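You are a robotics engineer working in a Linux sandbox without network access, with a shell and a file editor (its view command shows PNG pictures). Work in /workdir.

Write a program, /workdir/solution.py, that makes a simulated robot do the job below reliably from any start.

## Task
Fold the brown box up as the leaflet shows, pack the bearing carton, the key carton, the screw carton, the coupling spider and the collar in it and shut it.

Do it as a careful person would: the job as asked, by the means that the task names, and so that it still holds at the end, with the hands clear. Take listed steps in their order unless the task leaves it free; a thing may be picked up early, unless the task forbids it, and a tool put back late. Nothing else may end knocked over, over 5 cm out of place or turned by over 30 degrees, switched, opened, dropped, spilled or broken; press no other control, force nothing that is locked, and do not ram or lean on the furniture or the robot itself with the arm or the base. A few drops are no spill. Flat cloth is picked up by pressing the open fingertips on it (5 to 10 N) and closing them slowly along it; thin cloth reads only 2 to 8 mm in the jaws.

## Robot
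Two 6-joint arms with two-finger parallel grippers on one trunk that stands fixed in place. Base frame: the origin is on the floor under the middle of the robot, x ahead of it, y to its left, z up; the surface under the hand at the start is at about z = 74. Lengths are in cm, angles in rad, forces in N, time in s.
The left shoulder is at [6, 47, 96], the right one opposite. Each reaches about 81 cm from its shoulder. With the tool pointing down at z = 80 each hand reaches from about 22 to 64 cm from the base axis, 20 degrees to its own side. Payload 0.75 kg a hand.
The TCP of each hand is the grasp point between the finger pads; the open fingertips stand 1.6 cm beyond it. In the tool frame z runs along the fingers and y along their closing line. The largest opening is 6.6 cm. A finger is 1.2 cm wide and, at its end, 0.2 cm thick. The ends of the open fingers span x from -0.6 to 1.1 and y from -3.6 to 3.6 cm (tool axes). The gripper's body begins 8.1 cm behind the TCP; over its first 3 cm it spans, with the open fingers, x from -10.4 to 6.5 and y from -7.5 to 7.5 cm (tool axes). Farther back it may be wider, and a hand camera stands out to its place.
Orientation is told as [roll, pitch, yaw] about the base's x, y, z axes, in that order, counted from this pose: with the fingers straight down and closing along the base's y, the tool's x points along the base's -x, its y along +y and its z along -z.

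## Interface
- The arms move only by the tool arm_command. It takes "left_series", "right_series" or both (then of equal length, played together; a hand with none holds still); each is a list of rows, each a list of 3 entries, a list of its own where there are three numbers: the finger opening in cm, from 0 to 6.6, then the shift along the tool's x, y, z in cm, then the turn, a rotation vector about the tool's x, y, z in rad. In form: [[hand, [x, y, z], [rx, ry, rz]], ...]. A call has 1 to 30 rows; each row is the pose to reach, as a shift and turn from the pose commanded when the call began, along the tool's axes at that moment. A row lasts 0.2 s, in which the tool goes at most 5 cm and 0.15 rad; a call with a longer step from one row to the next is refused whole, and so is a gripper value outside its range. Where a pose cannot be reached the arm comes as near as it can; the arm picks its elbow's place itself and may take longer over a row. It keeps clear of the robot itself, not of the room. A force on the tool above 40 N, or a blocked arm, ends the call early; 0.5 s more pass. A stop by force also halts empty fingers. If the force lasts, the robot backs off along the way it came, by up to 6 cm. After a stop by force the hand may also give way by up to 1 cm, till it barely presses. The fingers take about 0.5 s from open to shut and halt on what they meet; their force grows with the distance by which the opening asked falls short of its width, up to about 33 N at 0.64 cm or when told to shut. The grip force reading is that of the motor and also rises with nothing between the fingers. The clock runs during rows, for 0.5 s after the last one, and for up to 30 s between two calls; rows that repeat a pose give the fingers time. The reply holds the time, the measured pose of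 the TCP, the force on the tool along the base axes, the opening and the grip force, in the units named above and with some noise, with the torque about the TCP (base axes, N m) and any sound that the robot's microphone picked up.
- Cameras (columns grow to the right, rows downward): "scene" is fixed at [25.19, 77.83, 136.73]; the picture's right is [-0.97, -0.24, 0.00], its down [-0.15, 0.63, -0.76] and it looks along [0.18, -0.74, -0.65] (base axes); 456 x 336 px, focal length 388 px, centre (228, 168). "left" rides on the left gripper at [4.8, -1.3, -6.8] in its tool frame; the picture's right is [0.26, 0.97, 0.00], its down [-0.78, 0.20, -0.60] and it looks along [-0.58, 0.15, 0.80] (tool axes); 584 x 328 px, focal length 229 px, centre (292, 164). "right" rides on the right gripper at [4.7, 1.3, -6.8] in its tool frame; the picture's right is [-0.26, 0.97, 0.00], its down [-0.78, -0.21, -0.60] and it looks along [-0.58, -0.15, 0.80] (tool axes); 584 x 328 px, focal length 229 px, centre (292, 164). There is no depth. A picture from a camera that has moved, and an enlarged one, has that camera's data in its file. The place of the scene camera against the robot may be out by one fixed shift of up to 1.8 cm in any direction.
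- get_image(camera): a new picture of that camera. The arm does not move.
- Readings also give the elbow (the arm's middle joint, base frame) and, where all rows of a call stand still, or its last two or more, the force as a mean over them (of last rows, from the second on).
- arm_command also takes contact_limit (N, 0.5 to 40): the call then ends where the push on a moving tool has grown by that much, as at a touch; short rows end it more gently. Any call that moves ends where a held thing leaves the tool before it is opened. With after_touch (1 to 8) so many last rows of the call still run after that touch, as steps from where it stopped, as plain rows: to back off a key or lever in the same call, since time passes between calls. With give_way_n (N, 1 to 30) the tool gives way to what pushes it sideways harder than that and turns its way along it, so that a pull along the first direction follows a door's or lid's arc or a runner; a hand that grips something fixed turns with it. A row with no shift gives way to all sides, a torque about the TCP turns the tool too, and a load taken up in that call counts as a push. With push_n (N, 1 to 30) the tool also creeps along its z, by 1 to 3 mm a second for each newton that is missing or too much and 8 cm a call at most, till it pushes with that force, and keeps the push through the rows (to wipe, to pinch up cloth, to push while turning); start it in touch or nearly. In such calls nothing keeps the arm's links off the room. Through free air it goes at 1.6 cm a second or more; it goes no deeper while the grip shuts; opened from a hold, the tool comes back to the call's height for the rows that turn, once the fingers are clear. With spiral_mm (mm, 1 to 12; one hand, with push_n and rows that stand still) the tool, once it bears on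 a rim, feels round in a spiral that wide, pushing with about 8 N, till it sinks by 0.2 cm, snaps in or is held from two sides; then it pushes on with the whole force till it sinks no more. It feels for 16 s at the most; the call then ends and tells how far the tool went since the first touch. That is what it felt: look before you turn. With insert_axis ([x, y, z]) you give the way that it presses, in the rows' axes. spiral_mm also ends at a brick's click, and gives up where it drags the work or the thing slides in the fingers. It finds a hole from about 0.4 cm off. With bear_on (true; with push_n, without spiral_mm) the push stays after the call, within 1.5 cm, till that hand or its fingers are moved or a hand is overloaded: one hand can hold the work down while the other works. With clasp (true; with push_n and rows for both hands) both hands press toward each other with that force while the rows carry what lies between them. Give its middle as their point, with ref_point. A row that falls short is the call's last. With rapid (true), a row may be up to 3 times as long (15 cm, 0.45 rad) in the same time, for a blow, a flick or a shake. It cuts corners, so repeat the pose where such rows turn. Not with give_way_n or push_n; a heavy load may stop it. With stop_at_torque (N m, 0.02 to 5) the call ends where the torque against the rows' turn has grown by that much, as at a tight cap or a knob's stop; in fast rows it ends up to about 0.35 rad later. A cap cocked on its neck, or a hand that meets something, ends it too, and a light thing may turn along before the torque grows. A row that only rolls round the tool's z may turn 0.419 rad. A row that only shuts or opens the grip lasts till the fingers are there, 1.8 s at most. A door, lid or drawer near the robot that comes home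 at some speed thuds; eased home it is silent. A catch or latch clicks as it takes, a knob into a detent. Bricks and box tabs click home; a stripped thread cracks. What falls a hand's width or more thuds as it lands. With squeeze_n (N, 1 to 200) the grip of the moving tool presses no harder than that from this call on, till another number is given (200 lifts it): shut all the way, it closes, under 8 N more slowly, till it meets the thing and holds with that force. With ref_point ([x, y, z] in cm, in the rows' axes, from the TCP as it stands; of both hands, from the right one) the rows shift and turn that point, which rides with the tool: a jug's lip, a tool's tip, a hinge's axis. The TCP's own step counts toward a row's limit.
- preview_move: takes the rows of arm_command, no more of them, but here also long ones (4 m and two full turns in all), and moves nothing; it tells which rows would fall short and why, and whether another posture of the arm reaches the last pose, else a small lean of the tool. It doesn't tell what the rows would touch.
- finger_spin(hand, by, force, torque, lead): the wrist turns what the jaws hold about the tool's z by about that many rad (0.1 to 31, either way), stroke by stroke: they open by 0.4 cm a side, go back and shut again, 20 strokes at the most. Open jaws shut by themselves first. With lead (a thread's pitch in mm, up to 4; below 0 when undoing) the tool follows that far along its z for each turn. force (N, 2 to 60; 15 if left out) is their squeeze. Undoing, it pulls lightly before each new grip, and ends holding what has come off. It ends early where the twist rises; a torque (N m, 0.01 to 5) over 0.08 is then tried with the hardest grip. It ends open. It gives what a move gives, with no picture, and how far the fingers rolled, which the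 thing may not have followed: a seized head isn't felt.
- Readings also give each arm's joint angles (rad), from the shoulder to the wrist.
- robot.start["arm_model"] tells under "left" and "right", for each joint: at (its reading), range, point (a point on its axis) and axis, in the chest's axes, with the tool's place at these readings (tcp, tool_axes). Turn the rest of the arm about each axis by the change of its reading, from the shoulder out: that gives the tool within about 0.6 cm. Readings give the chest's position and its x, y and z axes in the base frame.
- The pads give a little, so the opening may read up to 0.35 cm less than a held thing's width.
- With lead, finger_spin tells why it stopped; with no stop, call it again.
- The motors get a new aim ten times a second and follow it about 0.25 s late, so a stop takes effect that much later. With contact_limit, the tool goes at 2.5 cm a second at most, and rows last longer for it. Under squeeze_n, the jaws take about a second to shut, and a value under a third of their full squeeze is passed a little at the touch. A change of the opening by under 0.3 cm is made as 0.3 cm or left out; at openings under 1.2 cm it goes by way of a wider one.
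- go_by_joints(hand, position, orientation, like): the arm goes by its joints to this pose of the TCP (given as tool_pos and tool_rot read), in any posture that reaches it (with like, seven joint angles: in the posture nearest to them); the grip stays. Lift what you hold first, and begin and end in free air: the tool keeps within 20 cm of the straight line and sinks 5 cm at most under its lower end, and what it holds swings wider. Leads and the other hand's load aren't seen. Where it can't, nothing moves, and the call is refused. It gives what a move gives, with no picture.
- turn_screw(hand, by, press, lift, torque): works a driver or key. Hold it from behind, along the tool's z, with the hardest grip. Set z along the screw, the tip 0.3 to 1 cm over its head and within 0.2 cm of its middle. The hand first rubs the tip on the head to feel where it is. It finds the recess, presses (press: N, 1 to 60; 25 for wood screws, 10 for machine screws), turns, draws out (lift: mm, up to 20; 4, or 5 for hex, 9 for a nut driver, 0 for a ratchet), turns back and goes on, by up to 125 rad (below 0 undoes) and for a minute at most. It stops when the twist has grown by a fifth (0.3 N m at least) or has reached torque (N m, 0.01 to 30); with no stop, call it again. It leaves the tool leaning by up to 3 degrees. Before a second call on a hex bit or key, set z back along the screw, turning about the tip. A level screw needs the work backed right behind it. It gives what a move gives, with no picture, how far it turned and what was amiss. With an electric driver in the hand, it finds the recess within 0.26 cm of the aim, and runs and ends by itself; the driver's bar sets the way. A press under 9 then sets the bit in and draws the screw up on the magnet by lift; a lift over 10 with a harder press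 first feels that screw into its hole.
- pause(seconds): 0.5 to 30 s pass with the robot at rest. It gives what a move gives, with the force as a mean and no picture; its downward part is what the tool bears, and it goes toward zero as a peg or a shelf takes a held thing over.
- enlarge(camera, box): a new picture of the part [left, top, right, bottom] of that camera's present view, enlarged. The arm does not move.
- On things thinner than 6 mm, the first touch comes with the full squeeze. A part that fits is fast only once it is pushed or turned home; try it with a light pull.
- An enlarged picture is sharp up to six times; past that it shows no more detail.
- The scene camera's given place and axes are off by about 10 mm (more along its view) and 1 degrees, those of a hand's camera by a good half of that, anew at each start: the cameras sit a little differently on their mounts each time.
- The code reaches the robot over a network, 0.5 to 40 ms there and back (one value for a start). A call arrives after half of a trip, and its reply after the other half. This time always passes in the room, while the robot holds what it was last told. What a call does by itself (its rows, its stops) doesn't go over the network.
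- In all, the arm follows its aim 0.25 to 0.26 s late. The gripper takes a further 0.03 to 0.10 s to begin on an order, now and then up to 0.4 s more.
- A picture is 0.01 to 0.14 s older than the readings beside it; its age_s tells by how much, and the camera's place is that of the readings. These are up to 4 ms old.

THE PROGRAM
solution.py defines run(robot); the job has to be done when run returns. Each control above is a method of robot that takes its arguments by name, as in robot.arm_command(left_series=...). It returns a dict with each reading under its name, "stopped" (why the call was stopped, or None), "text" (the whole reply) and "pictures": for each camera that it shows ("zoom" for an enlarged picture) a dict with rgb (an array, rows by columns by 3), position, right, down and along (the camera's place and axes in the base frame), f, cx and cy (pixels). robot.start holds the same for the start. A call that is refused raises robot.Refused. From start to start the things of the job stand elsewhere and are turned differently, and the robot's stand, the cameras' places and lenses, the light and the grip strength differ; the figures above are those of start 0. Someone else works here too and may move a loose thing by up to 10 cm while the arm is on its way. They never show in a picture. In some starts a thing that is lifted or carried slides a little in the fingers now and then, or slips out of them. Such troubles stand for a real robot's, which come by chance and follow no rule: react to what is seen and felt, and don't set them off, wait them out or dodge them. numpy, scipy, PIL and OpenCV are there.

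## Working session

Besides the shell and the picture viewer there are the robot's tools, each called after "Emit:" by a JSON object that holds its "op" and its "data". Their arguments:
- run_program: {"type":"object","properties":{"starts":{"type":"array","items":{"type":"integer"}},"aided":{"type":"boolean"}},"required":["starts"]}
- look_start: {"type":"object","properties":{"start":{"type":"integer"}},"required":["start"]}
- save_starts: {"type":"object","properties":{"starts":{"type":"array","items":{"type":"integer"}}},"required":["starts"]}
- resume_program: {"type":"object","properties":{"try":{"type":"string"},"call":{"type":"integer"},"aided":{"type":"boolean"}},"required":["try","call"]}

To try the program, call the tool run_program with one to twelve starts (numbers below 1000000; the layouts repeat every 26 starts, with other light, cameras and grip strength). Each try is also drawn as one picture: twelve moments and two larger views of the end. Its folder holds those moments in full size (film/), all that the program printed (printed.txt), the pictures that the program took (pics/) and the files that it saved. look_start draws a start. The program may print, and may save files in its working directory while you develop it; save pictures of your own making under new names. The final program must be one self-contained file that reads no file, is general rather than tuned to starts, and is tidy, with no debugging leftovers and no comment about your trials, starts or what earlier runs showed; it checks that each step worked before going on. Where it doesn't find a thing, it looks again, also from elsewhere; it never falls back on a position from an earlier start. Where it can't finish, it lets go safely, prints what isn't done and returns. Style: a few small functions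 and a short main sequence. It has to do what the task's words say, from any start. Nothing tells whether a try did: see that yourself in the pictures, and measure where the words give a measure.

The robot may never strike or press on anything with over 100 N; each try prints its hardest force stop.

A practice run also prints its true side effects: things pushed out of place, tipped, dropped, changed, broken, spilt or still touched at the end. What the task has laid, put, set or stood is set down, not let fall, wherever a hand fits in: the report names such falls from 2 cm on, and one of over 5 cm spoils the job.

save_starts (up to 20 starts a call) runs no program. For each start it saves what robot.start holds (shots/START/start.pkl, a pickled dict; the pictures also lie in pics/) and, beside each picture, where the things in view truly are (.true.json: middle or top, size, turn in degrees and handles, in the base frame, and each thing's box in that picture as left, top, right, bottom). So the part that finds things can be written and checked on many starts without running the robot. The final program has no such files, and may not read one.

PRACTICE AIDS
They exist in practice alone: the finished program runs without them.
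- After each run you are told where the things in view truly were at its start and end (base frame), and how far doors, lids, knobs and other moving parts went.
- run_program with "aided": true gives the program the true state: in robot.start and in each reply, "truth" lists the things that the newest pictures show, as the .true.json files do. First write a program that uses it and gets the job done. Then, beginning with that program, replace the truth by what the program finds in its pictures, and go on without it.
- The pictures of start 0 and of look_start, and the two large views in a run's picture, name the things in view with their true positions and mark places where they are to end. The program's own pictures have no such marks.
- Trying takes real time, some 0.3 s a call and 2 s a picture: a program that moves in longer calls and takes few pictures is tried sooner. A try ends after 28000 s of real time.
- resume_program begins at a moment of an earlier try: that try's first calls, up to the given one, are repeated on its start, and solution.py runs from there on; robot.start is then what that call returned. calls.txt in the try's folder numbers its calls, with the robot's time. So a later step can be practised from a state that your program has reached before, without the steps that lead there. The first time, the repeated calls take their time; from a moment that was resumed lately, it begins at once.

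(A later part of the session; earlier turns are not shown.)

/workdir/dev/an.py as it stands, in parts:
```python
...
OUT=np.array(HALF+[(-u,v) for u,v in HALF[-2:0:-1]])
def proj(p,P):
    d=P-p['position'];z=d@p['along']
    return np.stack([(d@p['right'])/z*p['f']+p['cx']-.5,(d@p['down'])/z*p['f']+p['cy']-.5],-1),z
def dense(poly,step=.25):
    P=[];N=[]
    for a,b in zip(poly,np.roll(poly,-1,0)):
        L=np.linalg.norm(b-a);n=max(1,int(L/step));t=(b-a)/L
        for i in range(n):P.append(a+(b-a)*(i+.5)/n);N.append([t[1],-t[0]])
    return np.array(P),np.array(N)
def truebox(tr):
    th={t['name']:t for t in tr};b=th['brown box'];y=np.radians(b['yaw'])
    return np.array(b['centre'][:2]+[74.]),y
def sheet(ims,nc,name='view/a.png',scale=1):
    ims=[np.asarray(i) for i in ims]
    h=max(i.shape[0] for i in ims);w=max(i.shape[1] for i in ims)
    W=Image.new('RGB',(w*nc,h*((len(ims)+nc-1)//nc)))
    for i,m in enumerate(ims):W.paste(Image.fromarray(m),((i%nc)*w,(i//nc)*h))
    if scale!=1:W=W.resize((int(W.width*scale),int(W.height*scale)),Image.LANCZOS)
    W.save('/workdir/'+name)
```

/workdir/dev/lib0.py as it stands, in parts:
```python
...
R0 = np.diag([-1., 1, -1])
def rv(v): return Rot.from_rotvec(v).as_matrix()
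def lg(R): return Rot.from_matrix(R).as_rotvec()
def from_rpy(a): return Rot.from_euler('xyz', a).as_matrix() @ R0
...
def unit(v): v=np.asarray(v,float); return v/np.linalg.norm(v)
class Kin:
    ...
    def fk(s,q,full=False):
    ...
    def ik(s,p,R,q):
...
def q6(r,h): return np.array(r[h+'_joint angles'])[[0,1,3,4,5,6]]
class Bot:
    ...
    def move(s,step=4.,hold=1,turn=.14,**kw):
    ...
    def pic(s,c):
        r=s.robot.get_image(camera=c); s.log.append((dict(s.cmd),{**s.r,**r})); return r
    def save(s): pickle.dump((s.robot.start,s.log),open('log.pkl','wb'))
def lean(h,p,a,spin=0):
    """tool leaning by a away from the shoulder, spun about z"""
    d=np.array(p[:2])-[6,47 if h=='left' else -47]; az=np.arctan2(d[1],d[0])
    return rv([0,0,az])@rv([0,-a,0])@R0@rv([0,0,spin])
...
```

View /workdir/view/a.png

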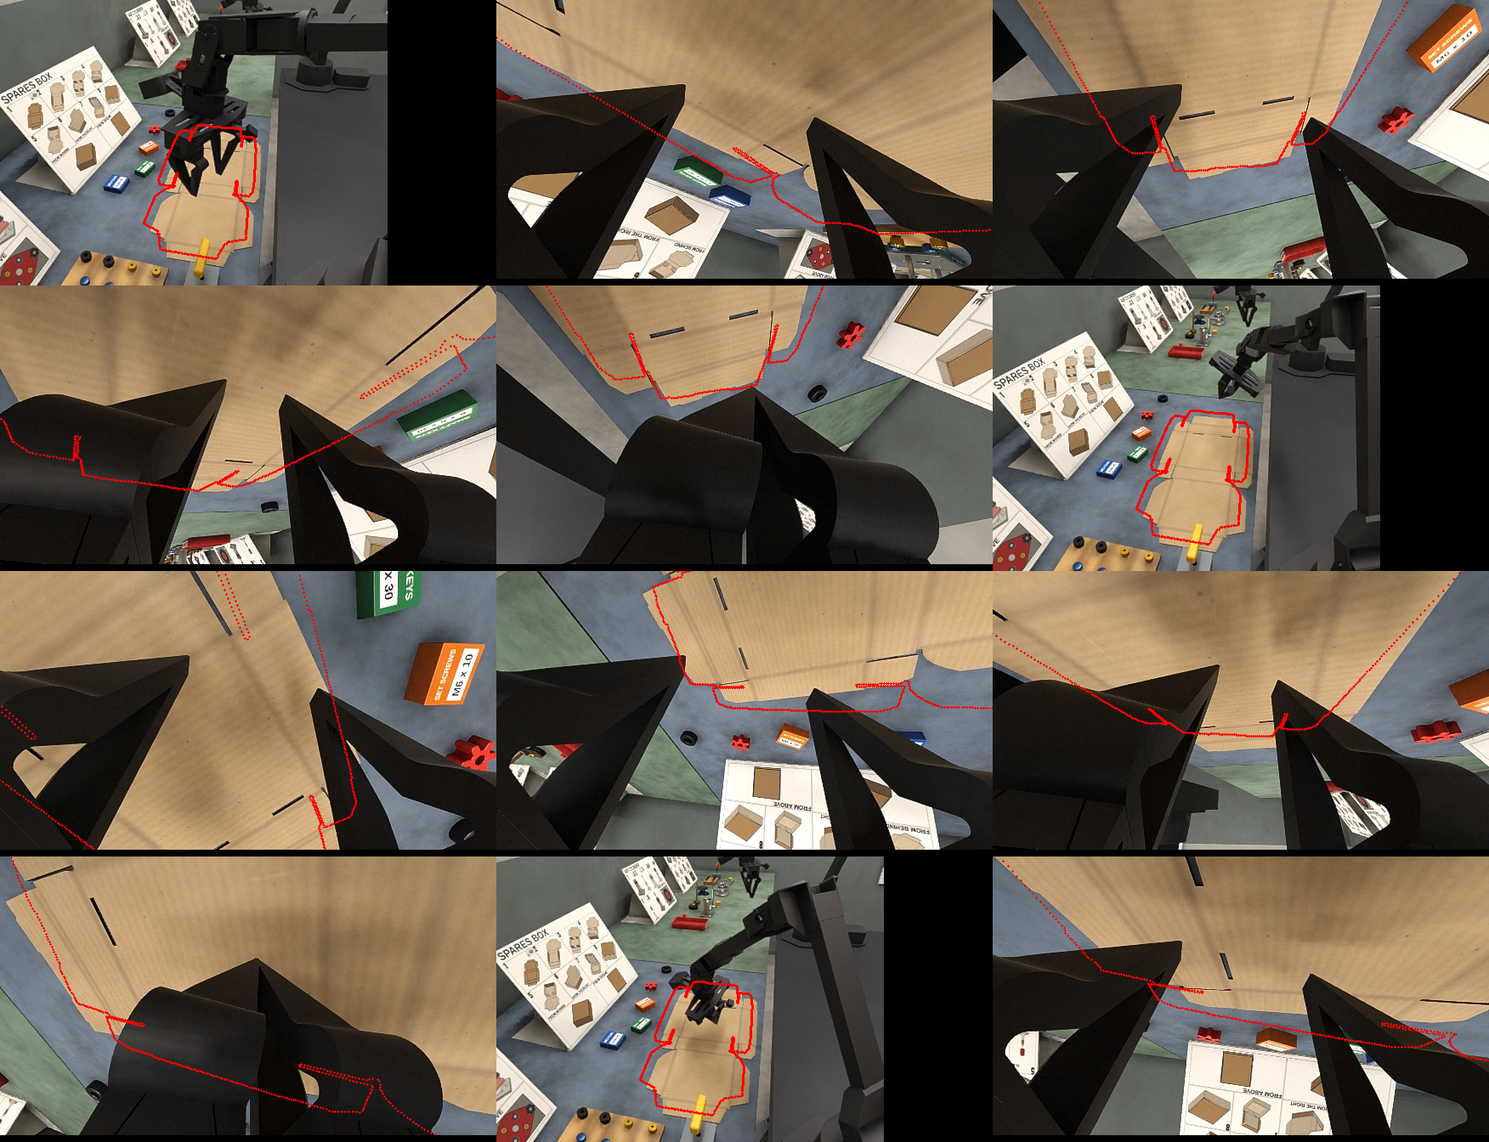

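```bash
cd /workdir && cat >> dev/an.py <<'E'
from scipy.optimize import least_squares
from scipy import ndimage as ndi
from scipy.spatial import cKDTree
SLOT=[np.array([(2.63,-8.15),(2.63,-7.66),(6.36,-7.66),(6.36,-8.15)]),np.array([(-6.36,-8.15),(-6.36,-7.66),(-2.63,-7.66),(-2.63,-8.15)])]
def cardness(rgb):
    f=rgb.astype(np.float32);R,G,B=f[...,0],f[...,1],f[...,2]
    s=R+G+B+30
    m=((R-B)/s>.07)&((R-B)/s<.3)&((G-B)/(R-B+1e-3)>.4)&((G-B)/(R-B+1e-3)<.75)&(R>70)
    return m
def edgepts(p):
    rgb=p['rgb'];m=cardness(cv2.GaussianBlur(rgb,(0,0),.7))
    m=cv2.morphologyEx(m.astype(np.uint8),cv2.MORPH_OPEN,np.ones((3,3)))
    dark=cv2.morphologyEx((rgb.max(2)<55).astype(np.uint8),cv2.MORPH_OPEN,np.ones((9,9)))
    dark=cv2.dilate(dark,np.ones((13,13)))
    cs,_=cv2.findContours(m,cv2.RETR_LIST,cv2.CHAIN_APPROX_NONE)
    x=np.vstack([c[:,0] for c in cs if len(c)>25]);h,w=m.shape
    x=x[(x[:,0]>3)&(x[:,0]<w-4)&(x[:,1]>3)&(x[:,1]<h-4)];x=x[dark[x[:,1],x[:,0]]==0]
    g=cv2.GaussianBlur(rgb[...,0].astype(np.float32),(0,0),.8)
    gx,gy=cv2.Sobel(g,-1,1,0),cv2.Sobel(g,-1,0,1)
    n=-np.c_[gx[x[:,1],x[:,0]],gy[x[:,1],x[:,0]]];L=np.linalg.norm(n,axis=1);k=L>40;x=x[k];n=n[k]/L[k,None]
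    t=np.arange(-2,2.01,.25);X=x[:,None]+t[None,:,None]*n[:,None]
    G=ndi.map_coordinates(np.hypot(gx,gy),[X[...,1],X[...,0]],order=3)
    return x+t[G.argmax(1)][:,None]*n,n
MP,MN=[np.vstack(a) for a in zip(dense(OUT,.05),dense(SLOT[0],.05),dense(SLOT[1],.05))]
def moved(p,x,piv):
    R=rv(x[3:]);q=dict(p)
    for k in('right','down','along'):q[k]=R@p[k]
    q['position']=piv+R@(p['position']-piv)+x[:3];return q
def fitcam(p,c,y,piv):
    e,n=edgepts(p);Rz=rv([0,0,y]);W=np.c_[MP,np.full(len(MP),.3)]@Rz.T+c;WN=np.c_[MN,np.zeros(len(MN))]@Rz.T
    WT=np.cross([0,0,1],WN);best=None
    for trial in range(5):
      x=np.r_[0,0,0,np.random.randn(3)*.04*(trial>0)]
      for sc in[30,20,20,12,12,8,5,3,2,1,1,.7]:
        q=moved(p,x,piv);a,z=proj(q,W);t=proj(q,W+.01*WT)[0]-a;b=proj(q,W+.01*WN)[0]-a
        m=np.c_[t[:,1],-t[:,0]];m/=np.linalg.norm(m,axis=1)[:,None];m*=np.sign((m*b).sum(1))[:,None]
        ok=np.where(z>2)[0];d,i=cKDTree(np.c_[a[ok],m[ok]*sc*2]).query(np.c_[e,n*sc*2]);i=ok[i]
        w=1/(1+(d/sc)**2)
        def f(x): return np.r_[((proj(moved(p,x,piv),W[i])[0]-e)*m[i]).sum(1)*w/sc**.5,x[:3]/.6*2,x[3:]/.06*2]
        s=least_squares(f,x,max_nfev=3);x=s.x
      sc=(d<1.2).mean()
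      if best is None or sc>best[1]+.01:best=(x,sc,np.sqrt(np.diag(np.linalg.inv(s.jac.T@s.jac))),(W[i][d<1.2],e[d<1.2],m[i][d<1.2]))
      if sc>.75:break
    return best
E
cat > /tmp/a.py <<'E'
import sys; sys.path.insert(0,'/workdir/dev')
from an import *
res={}
for s in(17,3,9):
  st,log=pickle.load(open(f'runs/006_start{s}/log.pkl','rb'))
  c,y=truebox(st['truth']);ims=[];res[s]=[]
  for cmd,r in log:
    for k,p in r['pictures'].items():
        piv=np.array(r[k+'_tool_pos']) if k!='scene' else p['position']
        x,sc,sd,obs=fitcam(p,c,y,piv);res[s].append((k,r,x,sc,sd,obs,cmd))
        if s==17 or k=='scene':
            Q=from_rpy(r[k+'_tool_rot']) if k!='scene' else np.eye(3)
            print(s,k,x[:3],np.degrees(x[3:]),'tool',Q.T@x[:3],np.degrees(Q.T@x[3:]),round(sc,2),sd[:3].max().round(2))
pickle.dump(res,open('/tmp/res.pkl','wb'))
E
time python3 /tmp/a.py
```

```text
17 scene [ 0.37 -0.06  0.69] [-0.57 -1.01  0.26] tool [ 0.37 -0.06  0.69] [-0.57 -1.01  0.26] 0.26 0.18
17 left [ 0.08 -1.44  0.56] [ 2.68 -4.04 -8.9 ] tool [ 0.51 -1.34 -0.58] [ 2.52 -3.78  9.06] 0.43 0.07
17 left [-0.51 -0.7   0.28] [ 3.67 -4.93 -7.73] tool [-0.8  -0.37 -0.25] [-3.16  2.46  9.03] 0.85 0.05
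17 left [-0.71 -1.22  0.32] [ 3.31 -3.46 -8.86] tool [-0.93 -1.1  -0.22] [-1.64  0.34  9.93] 0.78 0.05
17 left [-0.65 -1.03  0.51] [ 4.53 -5.32 -7.48] tool [-1.23 -0.31 -0.36] [-2.27  1.69  9.83] 0.68 0.08
17 scene [ 0.49 -0.35  1.01] [-0.24 -0.92  0.23] tool [ 0.49 -0.35  1.01] [-0.24 -0.92  0.23] 0.32 0.14
17 left [ 0.15 -0.39  0.73] [ 3.33 -3.22 -8.  ] tool [-0.05  0.4  -0.74] [-2.78  3.96  7.88] 0.8 0.16
17 left [-0.29 -0.62 -0.28] [ 2.62 -5.88 -6.85] tool [ 0.06 -0.59  0.45] [-3.88 -2.33  8.24] 0.63 0.06
17 left [-0.73  0.09  0.73] [ 7.09  1.21 -5.51] tool [-0.48 -0.68 -0.62] [5.56 6.17 3.62] 0.55 0.21
17 left [-0.55 -0.31 -0.24] [ 2.3  -4.39 -8.73] tool [ 0.43 -0.31  0.41] [-3.89 -0.31  9.25] 0.95 0.03
17 scene [ 0.43 -0.29  0.9 ] [-0.33 -0.99  0.23] tool [ 0.43 -0.29  0.9 ] [-0.33 -0.99  0.23] 0.29 0.15
17 left [-0.44 -1.49 -0.33] [ 0.74 -6.52 -6.96] tool [ 0.33 -1.5   0.38] [ 1.12 -5.58  7.69] 0.27 0.11
17 left [-0.14 -0.54  0.09] [ 4.11 -4.72 -6.11] tool [-0.57 -0.04 -0.01] [-3.02  4.59  6.82] 0.94 0.07
17 left [-0.48 -1.13  0.74] [ 3.48 -4.39 -7.01] tool [-0.96 -0.58 -0.9 ] [-4.33 -1.57  7.7 ] 0.46 0.04
17 left [-0.09 -0.97  1.87] [ 5.46 -0.76 -1.25] tool [ 0.74 -1.47 -1.32] [-5.19 -2.04  0.92] 0.14 0.22
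17 scene [ 0.48 -0.35  1.  ] [-0.24 -0.92  0.23] tool [ 0.48 -0.35  1.  ] [-0.24 -0.92  0.23] 0.32 0.14
17 right [ 0.61 -0.51  0.44] [-2.    0.08 -2.83] tool [ 0.54 -0.72 -0.16] [-0.3   2.81  2.  ] 0.62 0.04
17 right [ 0.34 -0.68  0.05] [-1.96  0.65 -2.76] tool [ 0.63 -0.43  0.  ] [-0.06  2.8   2.  ] 0.25 0.14
17 right [ 0.76 -0.35 -0.25] [-1.82  0.5  -2.08] tool [-0.33 -0.71  0.39] [2.17 1.19 1.34] 0.5 0.03
17 right [-0.03 -0.53 -0.01] [-2.29  1.89 -1.28] tool [ 0.46  0.22 -0.15] [-2.31  1.64  1.55] 0.89 0.05
17 scene [ 0.38 -0.05  0.7 ] [-0.57 -1.01  0.26] tool [ 0.38 -0.05  0.7 ] [-0.57 -1.01  0.26] 0.26 0.19
17 right [ 0.1  -0.18 -0.01] [-2.43  2.04 -1.39] tool [ 0.07 -0.2  -0.04] [0.52 2.93 1.79] 0.64 0.13
17 right [ 0.82 -0.62 -0.3 ] [-3.1   2.58 -1.15] tool [-1.05 -0.16 -0.13] [3.28 0.08 2.62] 0.87 0.05
17 right [ 0.69 -0.56  0.4 ] [-1.27 -0.58 -2.06] tool [-0.65 -0.72 -0.07] [1.85 0.06 1.66] 0.61 0.04
17 right [ 0.7  -0.71 -0.08] [-1.93  1.52 -2.4 ] tool [0.99 0.06 0.13] [-2.58  1.32  1.85] 0.71 0.1
17 scene [ 0.39 -0.04  0.69] [-0.59 -1.01  0.25] tool [ 0.39 -0.04  0.69] [-0.59 -1.01  0.25] 0.26 0.19
17 right [ 0.62 -0.44  0.26] [-1.8  -0.51 -2.83] tool [-0.02 -0.81 -0.05] [2.03 1.84 2.01] 0.52 0.02
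17 right [ 0.58 -0.67  0.24] [-2.2   0.73 -1.67] tool [-0.89 -0.07 -0.2 ] [ 2.2  -1.15  1.42] 0.84 0.03
17 right [ 0.22 -0.56  0.21] [-2.17  0.12 -3.37] tool [ 0.46 -0.39 -0.2 ] [0.94 3.19 2.23] 0.28 0.2
17 right [-0.01 -0.69  0.1 ] [-2.95  2.46 -1.09] tool [ 0.45  0.45 -0.28] [-3.17  0.65  2.33] 0.76 0.04
17 scene [ 0.38 -0.05  0.68] [-0.58 -1.01  0.26] tool [ 0.38 -0.05  0.68] [-0.58 -1.01  0.26] 0.26 0.19
3 scene [-0.18 -0.25  0.11] [ 0.37  0.67 -0.02] tool [-0.18 -0.25  0.11] [ 0.37  0.67 -0.02] 0.07 0.29
3 scene [-0.19 -0.02 -0.19] [-2.72 16.27 -7.68] tool [-0.19 -0.02 -0.19] [-2.72 16.27 -7.68] 0.02 0.3
3 scene [-0.13 -0.13  0.04] [0.35 0.62 0.14] tool [-0.13 -0.13  0.04] [0.35 0.62 0.14] 0.05 0.29
3 scene [-0.12 -0.35  0.12] [0.39 0.69 0.  ] tool [-0.12 -0.35  0.12] [0.39 0.69 0.  ] 0.08 0.29
3 scene [-0.57 -0.72  0.21] [ 0.26 -0.11  0.43] tool [-0.57 -0.72  0.21] [ 0.26 -0.11  0.43] 0.14 0.22
3 scene [-0.49 -0.88  0.16] [ 0.38 -0.05  0.44] tool [-0.49 -0.88  0.16] [ 0.38 -0.05  0.44] 0.16 0.22
3 scene [-0.19 -1.13  0.22] [0.53 0.24 0.43] tool [-0.19 -1.13  0.22] [0.53 0.24 0.43] 0.17 0.23
9 scene [-0.09 -0.4  -0.12] [-1.64  1.07  1.16] tool [-0.09 -0.4  -0.12] [-1.64  1.07  1.16] 0.1 0.28
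9 scene [-0.08 -0.13 -0.04] [-1.76  1.23  1.02] tool [-0.08 -0.13 -0.04] [-1.76  1.23  1.02] 0.06 0.29
9 scene [-0.   -0.32 -0.  ] [-1.72  1.2   1.14] tool [-0.   -0.32 -0.  ] [-1.72  1.2   1.14] 0.07 0.29
9 scene [-0.11 -0.34 -0.15] [-1.64  1.11  1.11] tool [-0.11 -0.34 -0.15] [-1.64  1.11  1.11] 0.11 0.28
9 scene [-1.49 -1.    0.6 ] [-1.88  0.4   0.93] tool [-1.49 -1.    0.6 ] [-1.88  0.4   0.93] 0.23 0.15
9 scene [-1.64 -1.1   0.5 ] [-1.78  0.34  0.84] tool [-1.64 -1.1   0.5 ] [-1.78  0.34  0.84] 0.25 0.14
9 scene [-1.42 -1.14  0.3 ] [-1.64  0.48  0.87] tool [-1.42 -1.14  0.3 ] [-1.64  0.48  0.87] 0.21 0.17
real	0m36.327s
user	0m44.681s
sys	0m0.361s
```

```bash
cd /workdir && cat > /tmp/b.py <<'E'
import sys; sys.path.insert(0,'/workdir/dev')
from an import *
res=pickle.load(open('/tmp/res.pkl','rb'))
def cam(kin,r,h,dq,mt):
    p=r['pictures'][h];q=q6(r,h);a,A=kin.fk(q);b,B=kin.fk(q+dq)
    Rm=rv(mt[3:]);o=dict(p)
    for k in('right','down','along'):o[k]=B@Rm@A.T@p[k]
    o['position']=b+B@(A.T@(p['position']-a)+mt[:3]);return o,b-a
for s in res:
  st,_=pickle.load(open(f'runs/006_start{s}/log.pkl','rb'))
  for h in('left','right'):
    kin=Kin(st['arm_model'][h]);D=[d for d in res[s] if d[0]==h and d[3]>.56]
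    for mode in(0,1):
      def f(x,rep=False):
        out=[]
        for j,(k,r,_,sc,sd,(W,e,m),cmd) in enumerate(D):
            dq=x[:6]+(x[12+6*j:18+6*j] if mode else 0)
            o,d=cam(kin,r,h,dq,x[6:12]);out.append(((proj(o,W[::6])[0]-e[::6])*m[::6]).sum(1))
        if rep:return np.array([np.sqrt((o**2).mean()) for o in out])
        return np.concatenate(out+[x[:6]/.1,x[6:9]/.3,x[9:12]/.01,x[12:]/.01])
      S=least_squares(f,np.zeros(12+mode*6*len(D)),loss='soft_l1');x=S.x
      print(s,h,mode,np.degrees(x[:6]),x[6:9],np.degrees(x[9:12]),f(x,True))
      if mode and s==17: print(np.degrees(x[12:].reshape(-1,6)))
E
time python3 /tmp/b.py
```

```text
17 left 0 [ 2.03  1.57 -1.51 -5.55 -0.25 -3.51] [ 0.11 -0.08 -0.86] [0.57 0.35 0.15] [0.6  0.64 0.57 0.81 0.83 0.88 1.09]
17 left 1 [ 2.68  0.68 -1.18 -6.29  0.96 -2.56] [-0.11  0.2  -0.14] [ 0.44 -0.16 -0.02] [0.28 0.4  0.25 0.42 0.29 0.5  0.31]
[[-0.07 -0.15  0.39 -0.08 -0.01  0.03]
 [ 0.11 -0.09  0.06  0.29  0.23  0.27]
 [ 0.08  0.11  0.08 -0.14  0.38 -0.13]
 [-0.32 -0.09  0.04  0.17  0.11 -0.76]
 [ 0.25  0.33 -0.12  0.1  -0.89 -0.04]
 [-0.02 -0.2  -0.13 -0.1  -0.39  0.45]
 [-0.02  0.13 -0.29 -0.28  0.2  -0.02]]
17 right 0 [-0.26  0.5  -1.26 -1.22  3.17  2.28] [-0.27  0.23 -0.1 ] [-0.09  0.16 -0.07] [0.95 1.15 1.24 0.91 1.53 1.39 1.18 1.53]
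17 right 1 [-0.54  1.23 -2.01 -0.66  3.41  1.63] [-0.19  0.11 -0.32] [-0.13 -0.22 -0.02] [0.31 0.25 0.57 0.52 0.44 0.34 0.53 0.27]
[[-0.22 -0.17 -0.04  0.08  0.2  -0.45]
 [ 0.   -0.15  0.34  0.05  0.14 -0.11]
 [ 0.39  0.16 -0.27 -0.51 -0.03  0.36]
 [-0.09  0.23 -0.38  0.16  0.17  0.67]
 [-0.   -0.13  0.28 -0.33 -0.65 -0.13]
 [-0.13 -0.02  0.29  0.18 -0.17 -0.29]
 [ 0.04 -0.15  0.04  0.2  -0.1  -0.4 ]
 [ 0.06  0.26 -0.3   0.02  0.31  0.74]]
3 left 0 [-1.35  0.44  0.08  4.23 -0.87 -1.72] [-0.29  0.67 -0.37] [-0.18 -0.05 -0.05] [0.93 1.33 0.96 1.35 0.83 0.69 1.19]
3 left 1 [-0.77 -0.52  1.18  3.15 -1.59 -0.54] [-0.46  0.54 -0.06] [-0.47  0.24 -0.06] [0.19 0.28 0.41 0.54 0.5  0.4  0.39]
3 right 0 [ 1.15  0.34 -0.33 -1.5  -1.04 -0.99] [-0.2   0.3  -0.27] [-0.26  0.21 -0.07] [0.42 0.53 0.53 0.51]
3 right 1 [ 0.97  0.02 -0.05 -1.24 -1.09 -1.4 ] [-0.16  0.3  -0.03] [-0.19  0.04 -0.09] [0.18 0.25 0.45 0.45]
9 left 0 [-1.56  1.05 -1.62  2.9   3.45 -3.95] [-0.4   0.47  0.8 ] [ 0.62 -0.59 -0.08] [0.59 0.86 1.78 0.93 0.7 ]
9 left 1 [-1.57  2.44 -2.38  2.68  2.55 -3.69] [-0.17 -0.03  0.02] [ 0.31 -0.13  0.05] [0.51 0.46 0.5  0.29 0.34]
9 right 0 [-0.07  0.22 -0.68  1.61 -0.22  2.02] [-0.57 -1.52  0.08] [-0.95  0.51  0.12] [0.93 0.4  0.6 ]
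9 right 1 [-0.09 -0.6   1.4   1.32 -2.03  2.04] [-0.64 -1.31  0.05] [-0.48  0.28  0.1 ] [0.23 0.14 0.52]
real	0m8.010s
user	0m13.797s
sys	0m0.084s
```

```bash
cd /workdir && cat >> dev/lib0.py <<'E'
import sys
class Cal(Bot):
    """commands in true coordinates, given joint offsets"""
    def setup(s,dq):
        s.kin={h:Kin(s.robot.start['arm_model'][h]) for h in dq}; s.dq={h:np.radians(dq[h]) for h in dq}
        s.q={h:q6(s.r,h)+s.dq[h] for h in dq}
    def true(s,h): return s.kin[h].fk(q6(s.r,h)+s.dq[h])
    def go(s,**kw):
        for h in('left','right'):
            if h in kw:
                o=[]
                for p,Q,w in kw[h]:
                    s.q[h],e=s.kin[h].ik(np.array(p,float),Q,s.q[h])
                    if e>.1: print('IK',h,p,e)
                    o.append((*s.kin[h].fk(s.q[h]-s.dq[h]),w))
                kw[h]=o
        return s.move(**kw)
    def zoom(s,P,half,cam='scene'):
        p=s.robot.start['pictures'][cam];d=np.array(P)-p['position'];z=d@p['along'];x=(d@p['right'])/z*p['f']+p['cx'];y=(d@p['down'])/z*p['f']+p['cy'];k=half/z*p['f']
        r=s.robot.enlarge(camera=cam,box=[max(0,int(x-k*1.357)),max(0,int(y-k)),min(456,int(x+k*1.357)),min(336,int(y+k))]); s.log.append((dict(s.cmd),{**s.r,**r})); return r
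DQ17={'left':[2.68,0.68,-1.18,-6.29,0.96,-2.56],'right':[-0.54,1.23,-2.01,-0.66,3.41,1.63]}
def frame(z,y):
    z=unit(z);y=np.array(y,float);y=unit(y-z*(y@z));return np.c_[np.cross(y,z),y,z]
E
cat > dev/e2.py <<'E'
def run(robot):
    b=Cal(robot); b.setup(DQ17); sys.stdout=open('out.txt','w')
    C=robot.start['pictures']['scene']['position']; P=np.array([32,30,90.]); d=unit(P-C)
    side=unit(np.cross(d,[0,0,1])); dn=np.cross(d,side)
    b.go(right=[([30,-40,102],R0,6.6)])
    for y,w in((side,4),(-d,0)):
        Q=frame(dn,-y)
        b.go(left=[(P,Q,w)],hold=4); b.zoom(P-dn*8,13); b.zoom(P-dn*3,6); b.zoom(P,2.5)
    for h in('left','right'):
        P=np.array([35,5,84.])
        for w in(6.6,5,3.5,2,0):
            b.go(**{h:[(P,lean(h,P,-.2),w)]},hold=4); b.pic(h)
            r=robot.enlarge(camera=h,box=[192,70,392,170]); b.log.append((dict(b.cmd),{**b.r,**r}))
        b.go(**{h:[([30,40 if h=='left' else -40,102],R0,6.6)]})
    b.save(); sys.stdout.close()
E
cat dev/lib0.py dev/e2.py > solution.py
```

```text
(no output)
```

Emit:
{"op": "run_program", "data": {"starts": [17], "aided": true}}

```text
start 17: the program ran to its end; ended at 37 s after 41 calls; force stops 0; side effects: none; picture: runs/007_start17/film.png
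truly, at the start (base frame, cm): brown box middle [34.8, 2.0, 74.1], turned 2.0 degrees; bearing carton middle [59.6, 17.3, 74.9], turned -93.0 degrees; brown box inside top [34.8, 2.2, 74.3], turned 2.0 degrees; key carton middle [54.4, 9.2, 74.9], turned -106.0 degrees; screw carton middle [57.0, -0.6, 75.0], turned 59.0 degrees; coupling spider middle [59.1, -12.1, 74.8], turned 162.0 degrees; collar middle [57.5, -25.2, 74.8], turned -1.0 degrees; brown box inner wall middle [35.5, -14.5, 74.1], turned to 0.0 degrees (shut 90.0, open 0.0); brown box wall top middle [35.4, -11.8, 74.1], turned to -0.0 degrees (shut 90.0, open 0.0); brown box front wall middle [35.2, -9.0, 74.1], turned to -0.0 degrees (shut 90.0, open 0.0); brown box left front ear middle [24.7, -9.7, 74.1], turned to -0.0 degrees (shut 90.0, open 0.0); brown box lid middle [33.8, 23.6, 74.1], turned to 0.0 degrees (shut 90.0, open 0.0); brown box back wall middle [34.3, 13.1, 74.1], turned to -0.0 degrees (shut 90.0, open 0.0); brown box right front ear middle [45.8, -8.7, 74.1], turned to -0.0 degrees (shut 90.0, open 0.0); brown box right lid wing middle [43.4, 24.4, 74.1], turned to 0.0 degrees (shut 90.0, open 0.0); brown box right back ear middle [44.8, 13.5, 74.1], turned to 0.0 degrees (shut 90.0, open 0.0)
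truly, at the end (base frame, cm): brown box middle [34.8, 2.0, 74.1], turned 2.0 degrees; bearing carton middle [59.6, 17.3, 74.9], turned -93.0 degrees; brown box inside top [34.8, 2.2, 74.3], turned 2.0 degrees; key carton middle [54.4, 9.2, 74.9], turned -106.0 degrees; screw carton middle [57.0, -0.6, 75.0], turned 59.0 degrees; coupling spider middle [59.1, -12.1, 74.8], turned 162.0 degrees; collar middle [57.5, -25.2, 74.8], turned -1.0 degrees; brown box left side middle [24.2, 1.6, 74.1], turned to 0.0 degrees (shut 90.0, open 0.0); brown box back wall middle [34.3, 13.1, 74.1], turned to -0.0 degrees (shut 90.0, open 0.0); brown box front wall middle [35.2, -9.0, 74.1], turned to -0.0 degrees (shut 90.0, open 0.0); brown box right side middle [45.3, 2.5, 74.1], turned to 0.0 degrees (shut 90.0, open 0.0); yellow hex key middle [30.5, 41.5, 80.0], turned -90.0 degrees; brown box wall top middle [35.4, -11.8, 74.1], turned to -0.0 degrees (shut 90.0, open 0.0); brown box left back ear middle [23.8, 12.6, 74.1], turned to 0.0 degrees (shut 90.0, open 0.0); brown box left front ear middle [24.7, -9.7, 74.1], turned to -0.0 degrees (shut 90.0, open 0.0); brown box right back ear middle [44.8, 13.5, 74.1], turned to 0.0 degrees (shut 90.0, open 0.0)
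truly, parts that move: brown box inner wall turns from 90 (shut) to 0 (open) degrees: 0 at the start, 0 to 0 on the way, 0 at the end; brown box wall top turns from 90 (shut) to 0 (open) degrees: -0 at the start, -0 to -0 on the way, -0 at the end; brown box front wall turns from 90 (shut) to 0 (open) degrees: -0 at the start, -0 to -0 on the way, -0 at the end; brown box left front ear turns from 90 (shut) to 0 (open) degrees: -0 at the start, -0 to -0 on the way, -0 at the end; brown box lid turns from 90 (shut) to 0 (open) degrees: 0 at the start, 0 to 0 on the way, 0 at the end; brown box back wall turns from 90 (shut) to 0 (open) degrees: -0 at the start, -0 to -0 on the way, -0 at the end; brown box right front ear turns from 90 (shut) to 0 (open) degrees: -0 at the start, -0 to -0 on the way, -0 at the end; brown box right lid wing turns from 90 (shut) to 0 (open) degrees: 0 at the start, 0 to 0 on the way, 0 at the end
```

```bash
cd /workdir && cat runs/007*/out.txt; cat > /tmp/a.py <<'E'
import sys; sys.path.insert(0,'/workdir/dev')
from an import *
st,log=pickle.load(open('runs/007_start17/log.pkl','rb'))
ims=[((r['pictures']['zoom']['rgb']/255.)**.6*255).astype(np.uint8) for c,r in log if 'zoom' in r['pictures']]
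sheet(ims[:6]+[ims[6],ims[9],ims[11]],3,scale=.9)
for c,r in log:
    if 'zoom' in r['pictures']:
        p=r['pictures']['zoom'];print(p['f']/((np.array(r['left_tool_pos'])-p['position'])@p['along']),r['left_width'],r['right_width'])
E
python3 /tmp/a.py
```

```text
IK right [35.  5. 84.] 3.2203513164898396
IK right [35.  5. 84.] 3.2203512020515177
IK right [35.  5. 84.] 3.2203512020514466
IK right [35.  5. 84.] 3.22035120205139
IK right [35.  5. 84.] 3.2203512020515177
IK right [30, -40, 102] 36.469412513927196
  ! None ['right hand out of reach, approached as far as the arm can: row 1 (row 1: the arm is stretched; short by 0.8 cm and 0.14 rad)']
13.158936611457111 4.0 6.61
28.011371152040876 4.0 6.61
67.22827155520454 4.0 6.61
13.140637501459755 0.0 6.61
27.972417916150853 0.0 6.61
67.13478242515967 0.0 6.61
79.56532643585 6.58 6.61
79.45128901619438 4.98 6.61
79.65061721200246 3.47 6.61
79.4157222733649 1.96 6.61
79.50312741584086 0.0 6.61
75.23288830932366 6.58 6.61
77.23475363243803 6.58 5.01
88.64445591602801 6.58 3.5
88.44415155289016 6.58 1.99
88.49610145403436 6.58 0.0
```

View /workdir/view/a.png

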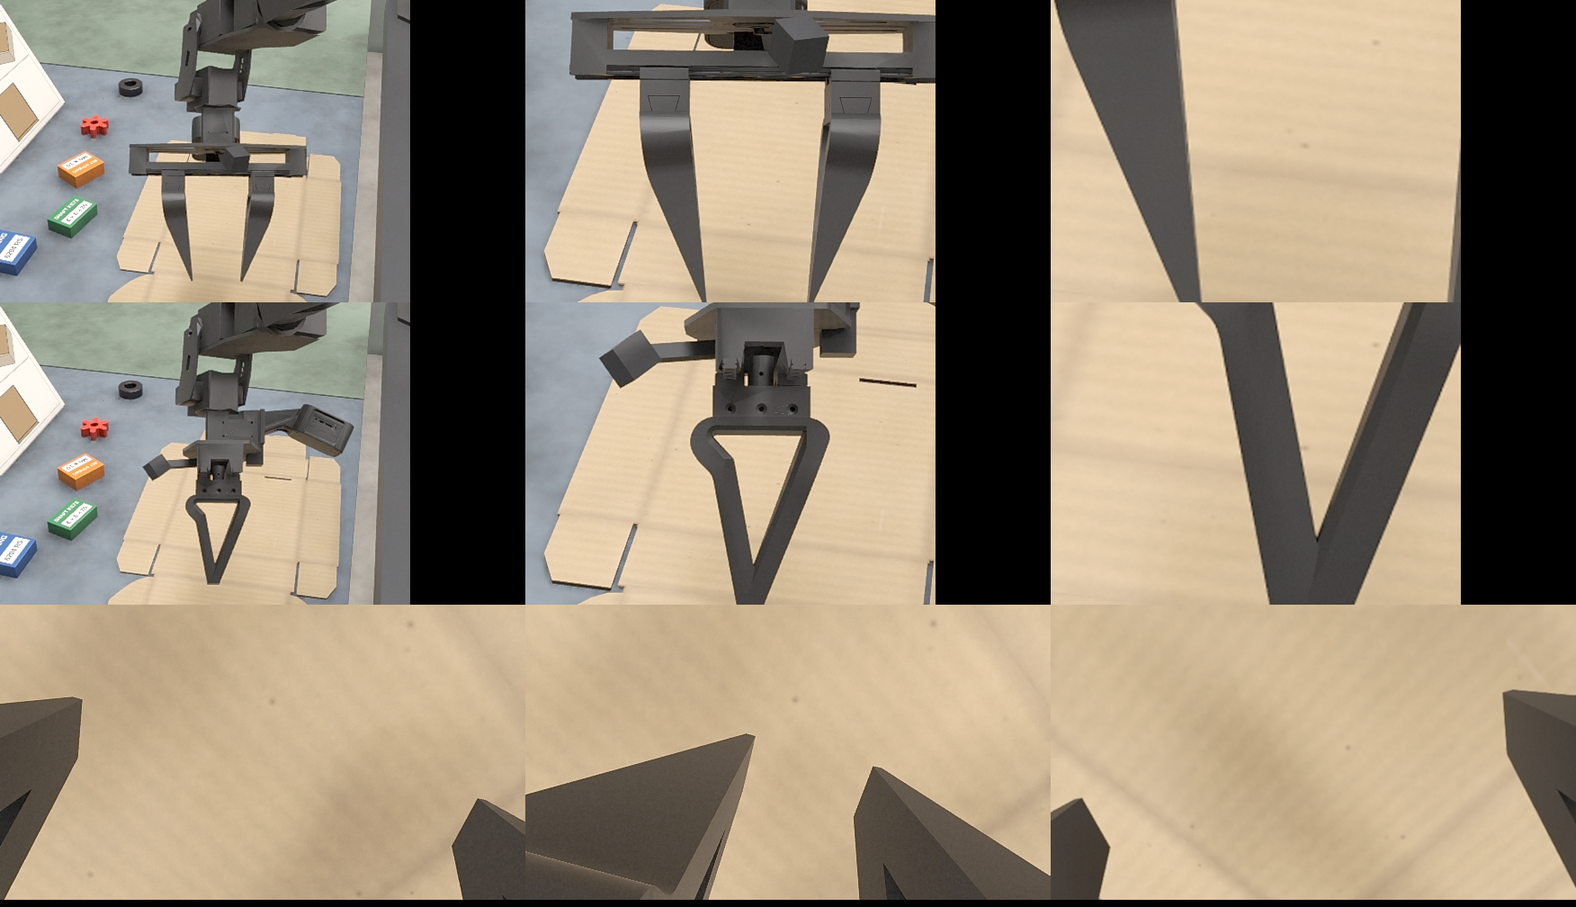

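```bash
cd /workdir && cat > /tmp/a.py <<'E'
import sys; sys.path.insert(0,'/workdir/dev')
from an import *
ims=[]
for s in(1,4,6,9,17,22):
    st=pickle.load(open(f'shots/{s}/start.pkl','rb'));p=st['pictures']['scene'];im=((p['rgb']/255.)**.6*255).astype(np.uint8)
    for X,Z,col in((17,83.3,(255,0,0)),(17,74,(0,255,0))):
        x,z=proj(p,np.array([[X,y,Z] for y in range(-60,61,4)],float))
        for q in x[z>1]:
            if abs(q).max()<1000: cv2.circle(im,tuple(np.round(q).astype(int)),1,col,-1)
    ims.append(im)
sheet(ims,3)
E
python3 /tmp/a.py
```

```text
(no output)
```

View /workdir/view/a.png

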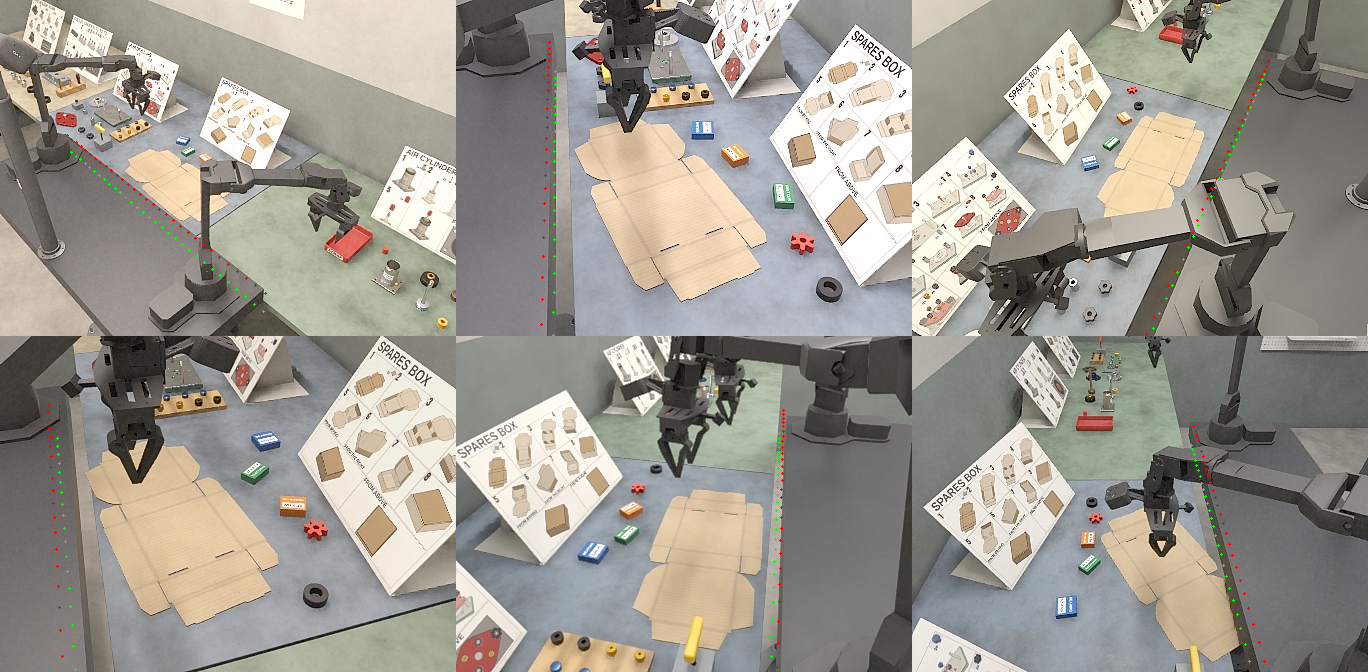

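View /workdir/runs/007_start17/film.png

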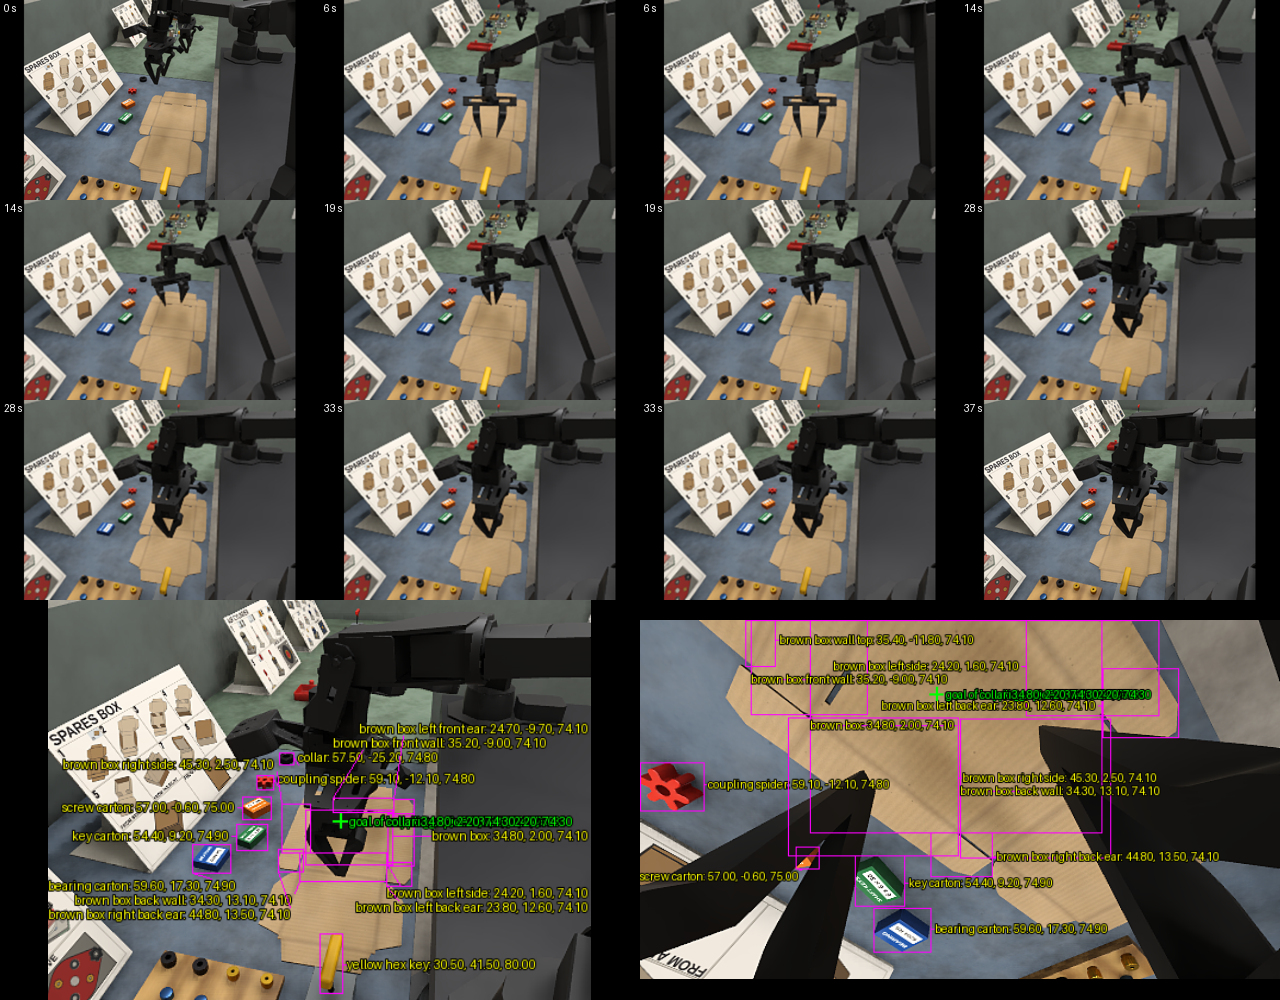

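```bash
cd /workdir
cat > dev/kin.py <<'E'
SIDE = {'left': 1, 'right': -1}
UPPER, BEND, FORE, HAND = 30.585, 0.196, 30.0, 19.97
def rx(a): c,s=np.cos(a),np.sin(a); return np.array([[1,0,0],[0,c,-s],[0,s,c]])
def ry(a): c,s=np.cos(a),np.sin(a); return np.array([[c,0,s],[0,1,0],[-s,0,c]])
def rz(a): c,s=np.cos(a),np.sin(a); return np.array([[c,-s,0],[s,c,0],[0,0,1]])
def shoulder(h): return np.array([6.,47*SIDE[h],96])
def joints(r,h): s=-SIDE[h]; return np.array(r[h+'_joint angles'])[[0,1,3,4,5,6]]*[s,1,1,s,1,s]
def fk(h,q):
    A=rz(q[0]); F=A@ry(q[1]+q[2]); R=F@rz(q[3])@ry(q[4])@rz(q[5])
    return shoulder(h)+UPPER*(A@ry(q[1]+BEND))[:,2]+FORE*F[:,2]+HAND*R[:,2],R
def ik(h,p,R):
    w=p-HAND*R[:,2]-shoulder(h); d=np.linalg.norm(w)
    e=np.arccos(np.clip((d*d-UPPER**2-FORE**2)/(2*UPPER*FORE),-1,1))
    a=np.arctan2(np.hypot(w[0],w[1]),w[2])-np.arctan2(FORE*np.sin(e),UPPER+FORE*np.cos(e))
    az=np.arctan2(w[1],w[0]); M=(rz(az)@ry(a+e)).T@R
    return np.array([az,a-BEND,e+BEND,np.arctan2(M[1,2],M[0,2]),np.arccos(np.clip(M[2,2],-1,1)),np.arctan2(M[2,1],-M[2,0])])
E
cat dev/kin.py >> dev/lib0.py
cat > /tmp/a.py <<'E'
import sys; sys.path.insert(0,'/workdir/dev')
from an import *
for s in(17,3,9):
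  st,log=pickle.load(open(f'runs/006_start{s}/log.pkl','rb'))
  for h in SIDE:
    prev=None;X=[];E=[];Q=[];fe=[]
    for cmd,r in log:
        p,R,w=cmd[h]
        if prev is not None and np.linalg.norm(prev[0]-p)>1:
            q=ik(h,p,R);m=joints(r,h);d=q-ik(h,p+.15*(prev[0]-p),R@rv(.15*lg(R.T@prev[1])))
            X.append(d);E.append(m-q);Q.append(q);fe.append(np.abs(fk(h,m)[0]-r[h+'_tool_pos']).max())
            if s==17: print(h,np.round((m-q)*1000).astype(int),np.round(d*1000).astype(int),q)
        prev=(p,R)
    X,E=np.array(X),np.array(E)
    o=[]
    for j in range(6):
        k=abs(X[:,j])>.015;A=np.c_[np.ones(k.sum()),np.sign(X[k,j])];c=np.linalg.lstsq(A,E[k,j]*1000)[0];o.append(np.r_[c,(A@c-E[k,j]*1000).std()])
    print(s,h,max(fe).round(2),*np.round(o,1))
E
python3 /tmp/a.py
```

```text
left [ 3 -2  3  3  5  6] [ -62  200 -225   61   50 -217] [-1.06  0.69  1.5   0.39  0.88 -1.85]
left [ -4  14   6  17   0 -19] [  4   6 -56 -73  62 388] [-1.07  0.57  1.45  0.09  0.86  0.58]
left [ -1  16 -12  15  10  -4] [ 13  -3  51  22 -57 -92] [-0.99  0.5   1.86  0.17  0.46  0.03]
left [  2  19  13  10  -5 -10] [-17   2 -67   2  42  80] [-1.13  0.43  1.5   0.26  0.75  0.44]
left [-1 -4  7  4 -1 -8] [ 22  65 -52  37  56  80] [-0.93  0.78  1.26  0.29  1.13  1.13]
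left [  2  23 -10   9   3   3] [ -27  -72   55  -24  -73 -284] [-0.98  0.42  1.37 -0.19  1.1  -0.51]
left [-4 -8  4  1 -2 -3] [ 45  66 -15 -90   8 343] [-0.7   0.64  1.65 -0.75  0.69  1.69]
left [ 4 16  5 10  1  0] [  -9   -2   -7    7   33 -258] [-0.81  0.58  1.65 -0.51  0.8  -0.23]
left [ 4 -1  6  8  3  2] [ -44   47  -70  132   46 -136] [-1.14  0.76  1.37  0.39  0.73 -1.23]
left [ -5   0   0   9   9 -12] [  10   58 -161  -16  160  239] [-1.    0.83  0.85 -0.08  1.32  0.76]
left [ 1 21 -4 11  1  1] [ -32  -20   36   74   22 -152] [-1.19  0.53  1.36  0.43  1.13 -0.22]
left [-3 19 -6  7  3  9] [  52  -21   41 -116  -53 -127] [-0.8   0.52  1.24 -0.39  1.16 -1.01]
left [  0  -1   2 -10  -3   2] [ 129 -116   68   67   43  207] [-0.28 -0.35  2.06 -0.    1.43 -0.  ]
17 left 0.06 [ 0.3 -2.2  1.3] [ 6.3 -9.1  6.6] [-0.1 -5.9  4.4] [ 6.9 -1.8  6.7] [ 3.1 -1.9  3.7] [-3.  -5.3  5.3]
right [-2 -7 10 -1  1  5] [  60  178 -212  -47   24 -124] [ 1.16  0.63  1.35 -0.38  1.15 -0.24]
right [ 5 22  7 -9  6 10] [-23  -4 -31  24  -4 -16] [ 1.    0.55  1.21 -0.25  1.1  -0.35]
right [-6 17 -5  2 -1 -9] [ 13 -10  74 -56 -88 212] [ 1.05  0.4   1.78 -0.33  0.5   0.79]
right [ 4 -8  9 -2  0  2] [  -1   12  -33    7   67 -214] [ 0.98  0.42  1.68  0.12  0.76 -1.07]
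right [ 4 -5  7 -5  2 -6] [-13  67 -88   7  17 155] [ 0.87  0.84  1.2   0.21  0.81 -0.1 ]
right [ 3  6 -7 -6  9 -2] [ -6  -1 -62  36  46 222] [0.82 0.83 0.74 0.44 1.35 1.3 ]
right [ -4  25 -15   5   5   0] [  36   -1   95 -141  -53    9] [ 1.02  0.75  1.27 -0.39  1.13  1.02]
right [  6  20  -7 -16   8  20] [  -8  -43    7  127  -17 -421] [ 1.13  0.34  1.68 -0.32  0.71 -1.04]
right [-5  4 -5 -8 12 -9] [   5  114 -168   35   85  172] [ 1.24  0.97  0.93 -0.35  1.09  0.41]
right [  3  24 -11   3   3 -10] [-48 -39  64  47 -39 188] [ 0.97  0.71  1.34 -0.09  0.95  1.77]
right [-3  2 -4 -6  8  6] [   9   30 -105   13   23 -339] [ 1.13  0.85  0.74 -0.29  1.22 -0.22]
right [ 1 -6  6 -5 -2  4] [ -44   52  -69   48  116 -162] [ 0.78  0.83  0.89  0.36  1.41 -1.56]
right [ -3   3   2  14 -10 -16] [-136 -111   30  -56  114  173] [ 0.28 -0.35  2.06  0.    1.43 -0.  ]
17 right 0.1 [-0.6 -2.2  2.5] [ 6.6 -9.   6.4] [-2.2 -5.   6.5] [-1.  -5.8  5.6] [ 3.1 -0.5  5.6] [-0.6 -8.1  5.1]
3 left 0.08 [ 2.3 -0.3  5.7] [ 4.7 -8.7  5.7] [-0.7 -4.1  4.9] [-1.  -3.6  6.1] [ 3.3 -0.7  3.1] [ 2.7 -4.7  7.4]
3 right 0.08 [-0.7 -3.5  2.2] [ 8.8 -6.5  7.8] [-7.4 -0.1 10.1] [ 4.  -6.5  5.6] [7.4 0.1 8.4] [-3.2 -7.3  7.3]
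9 left 0.07 [ 0.1 -2.8  1.9] [ 4.6 -7.9  5.8] [-0.4 -4.9  2.9] [12.8 -1.7  6.1] [ 2.2 -0.6  3.9] [-7.1 -5.2  5.7]
9 right 0.08 [-2.7 -1.4  4.9] [ 8.6 -9.8  6.7] [-9.2 -7.4  5.9] [ 3.7 -3.8  6.2] [ 7.2 -4.9  6.4] [-4.1 -6.2  7. ]
```

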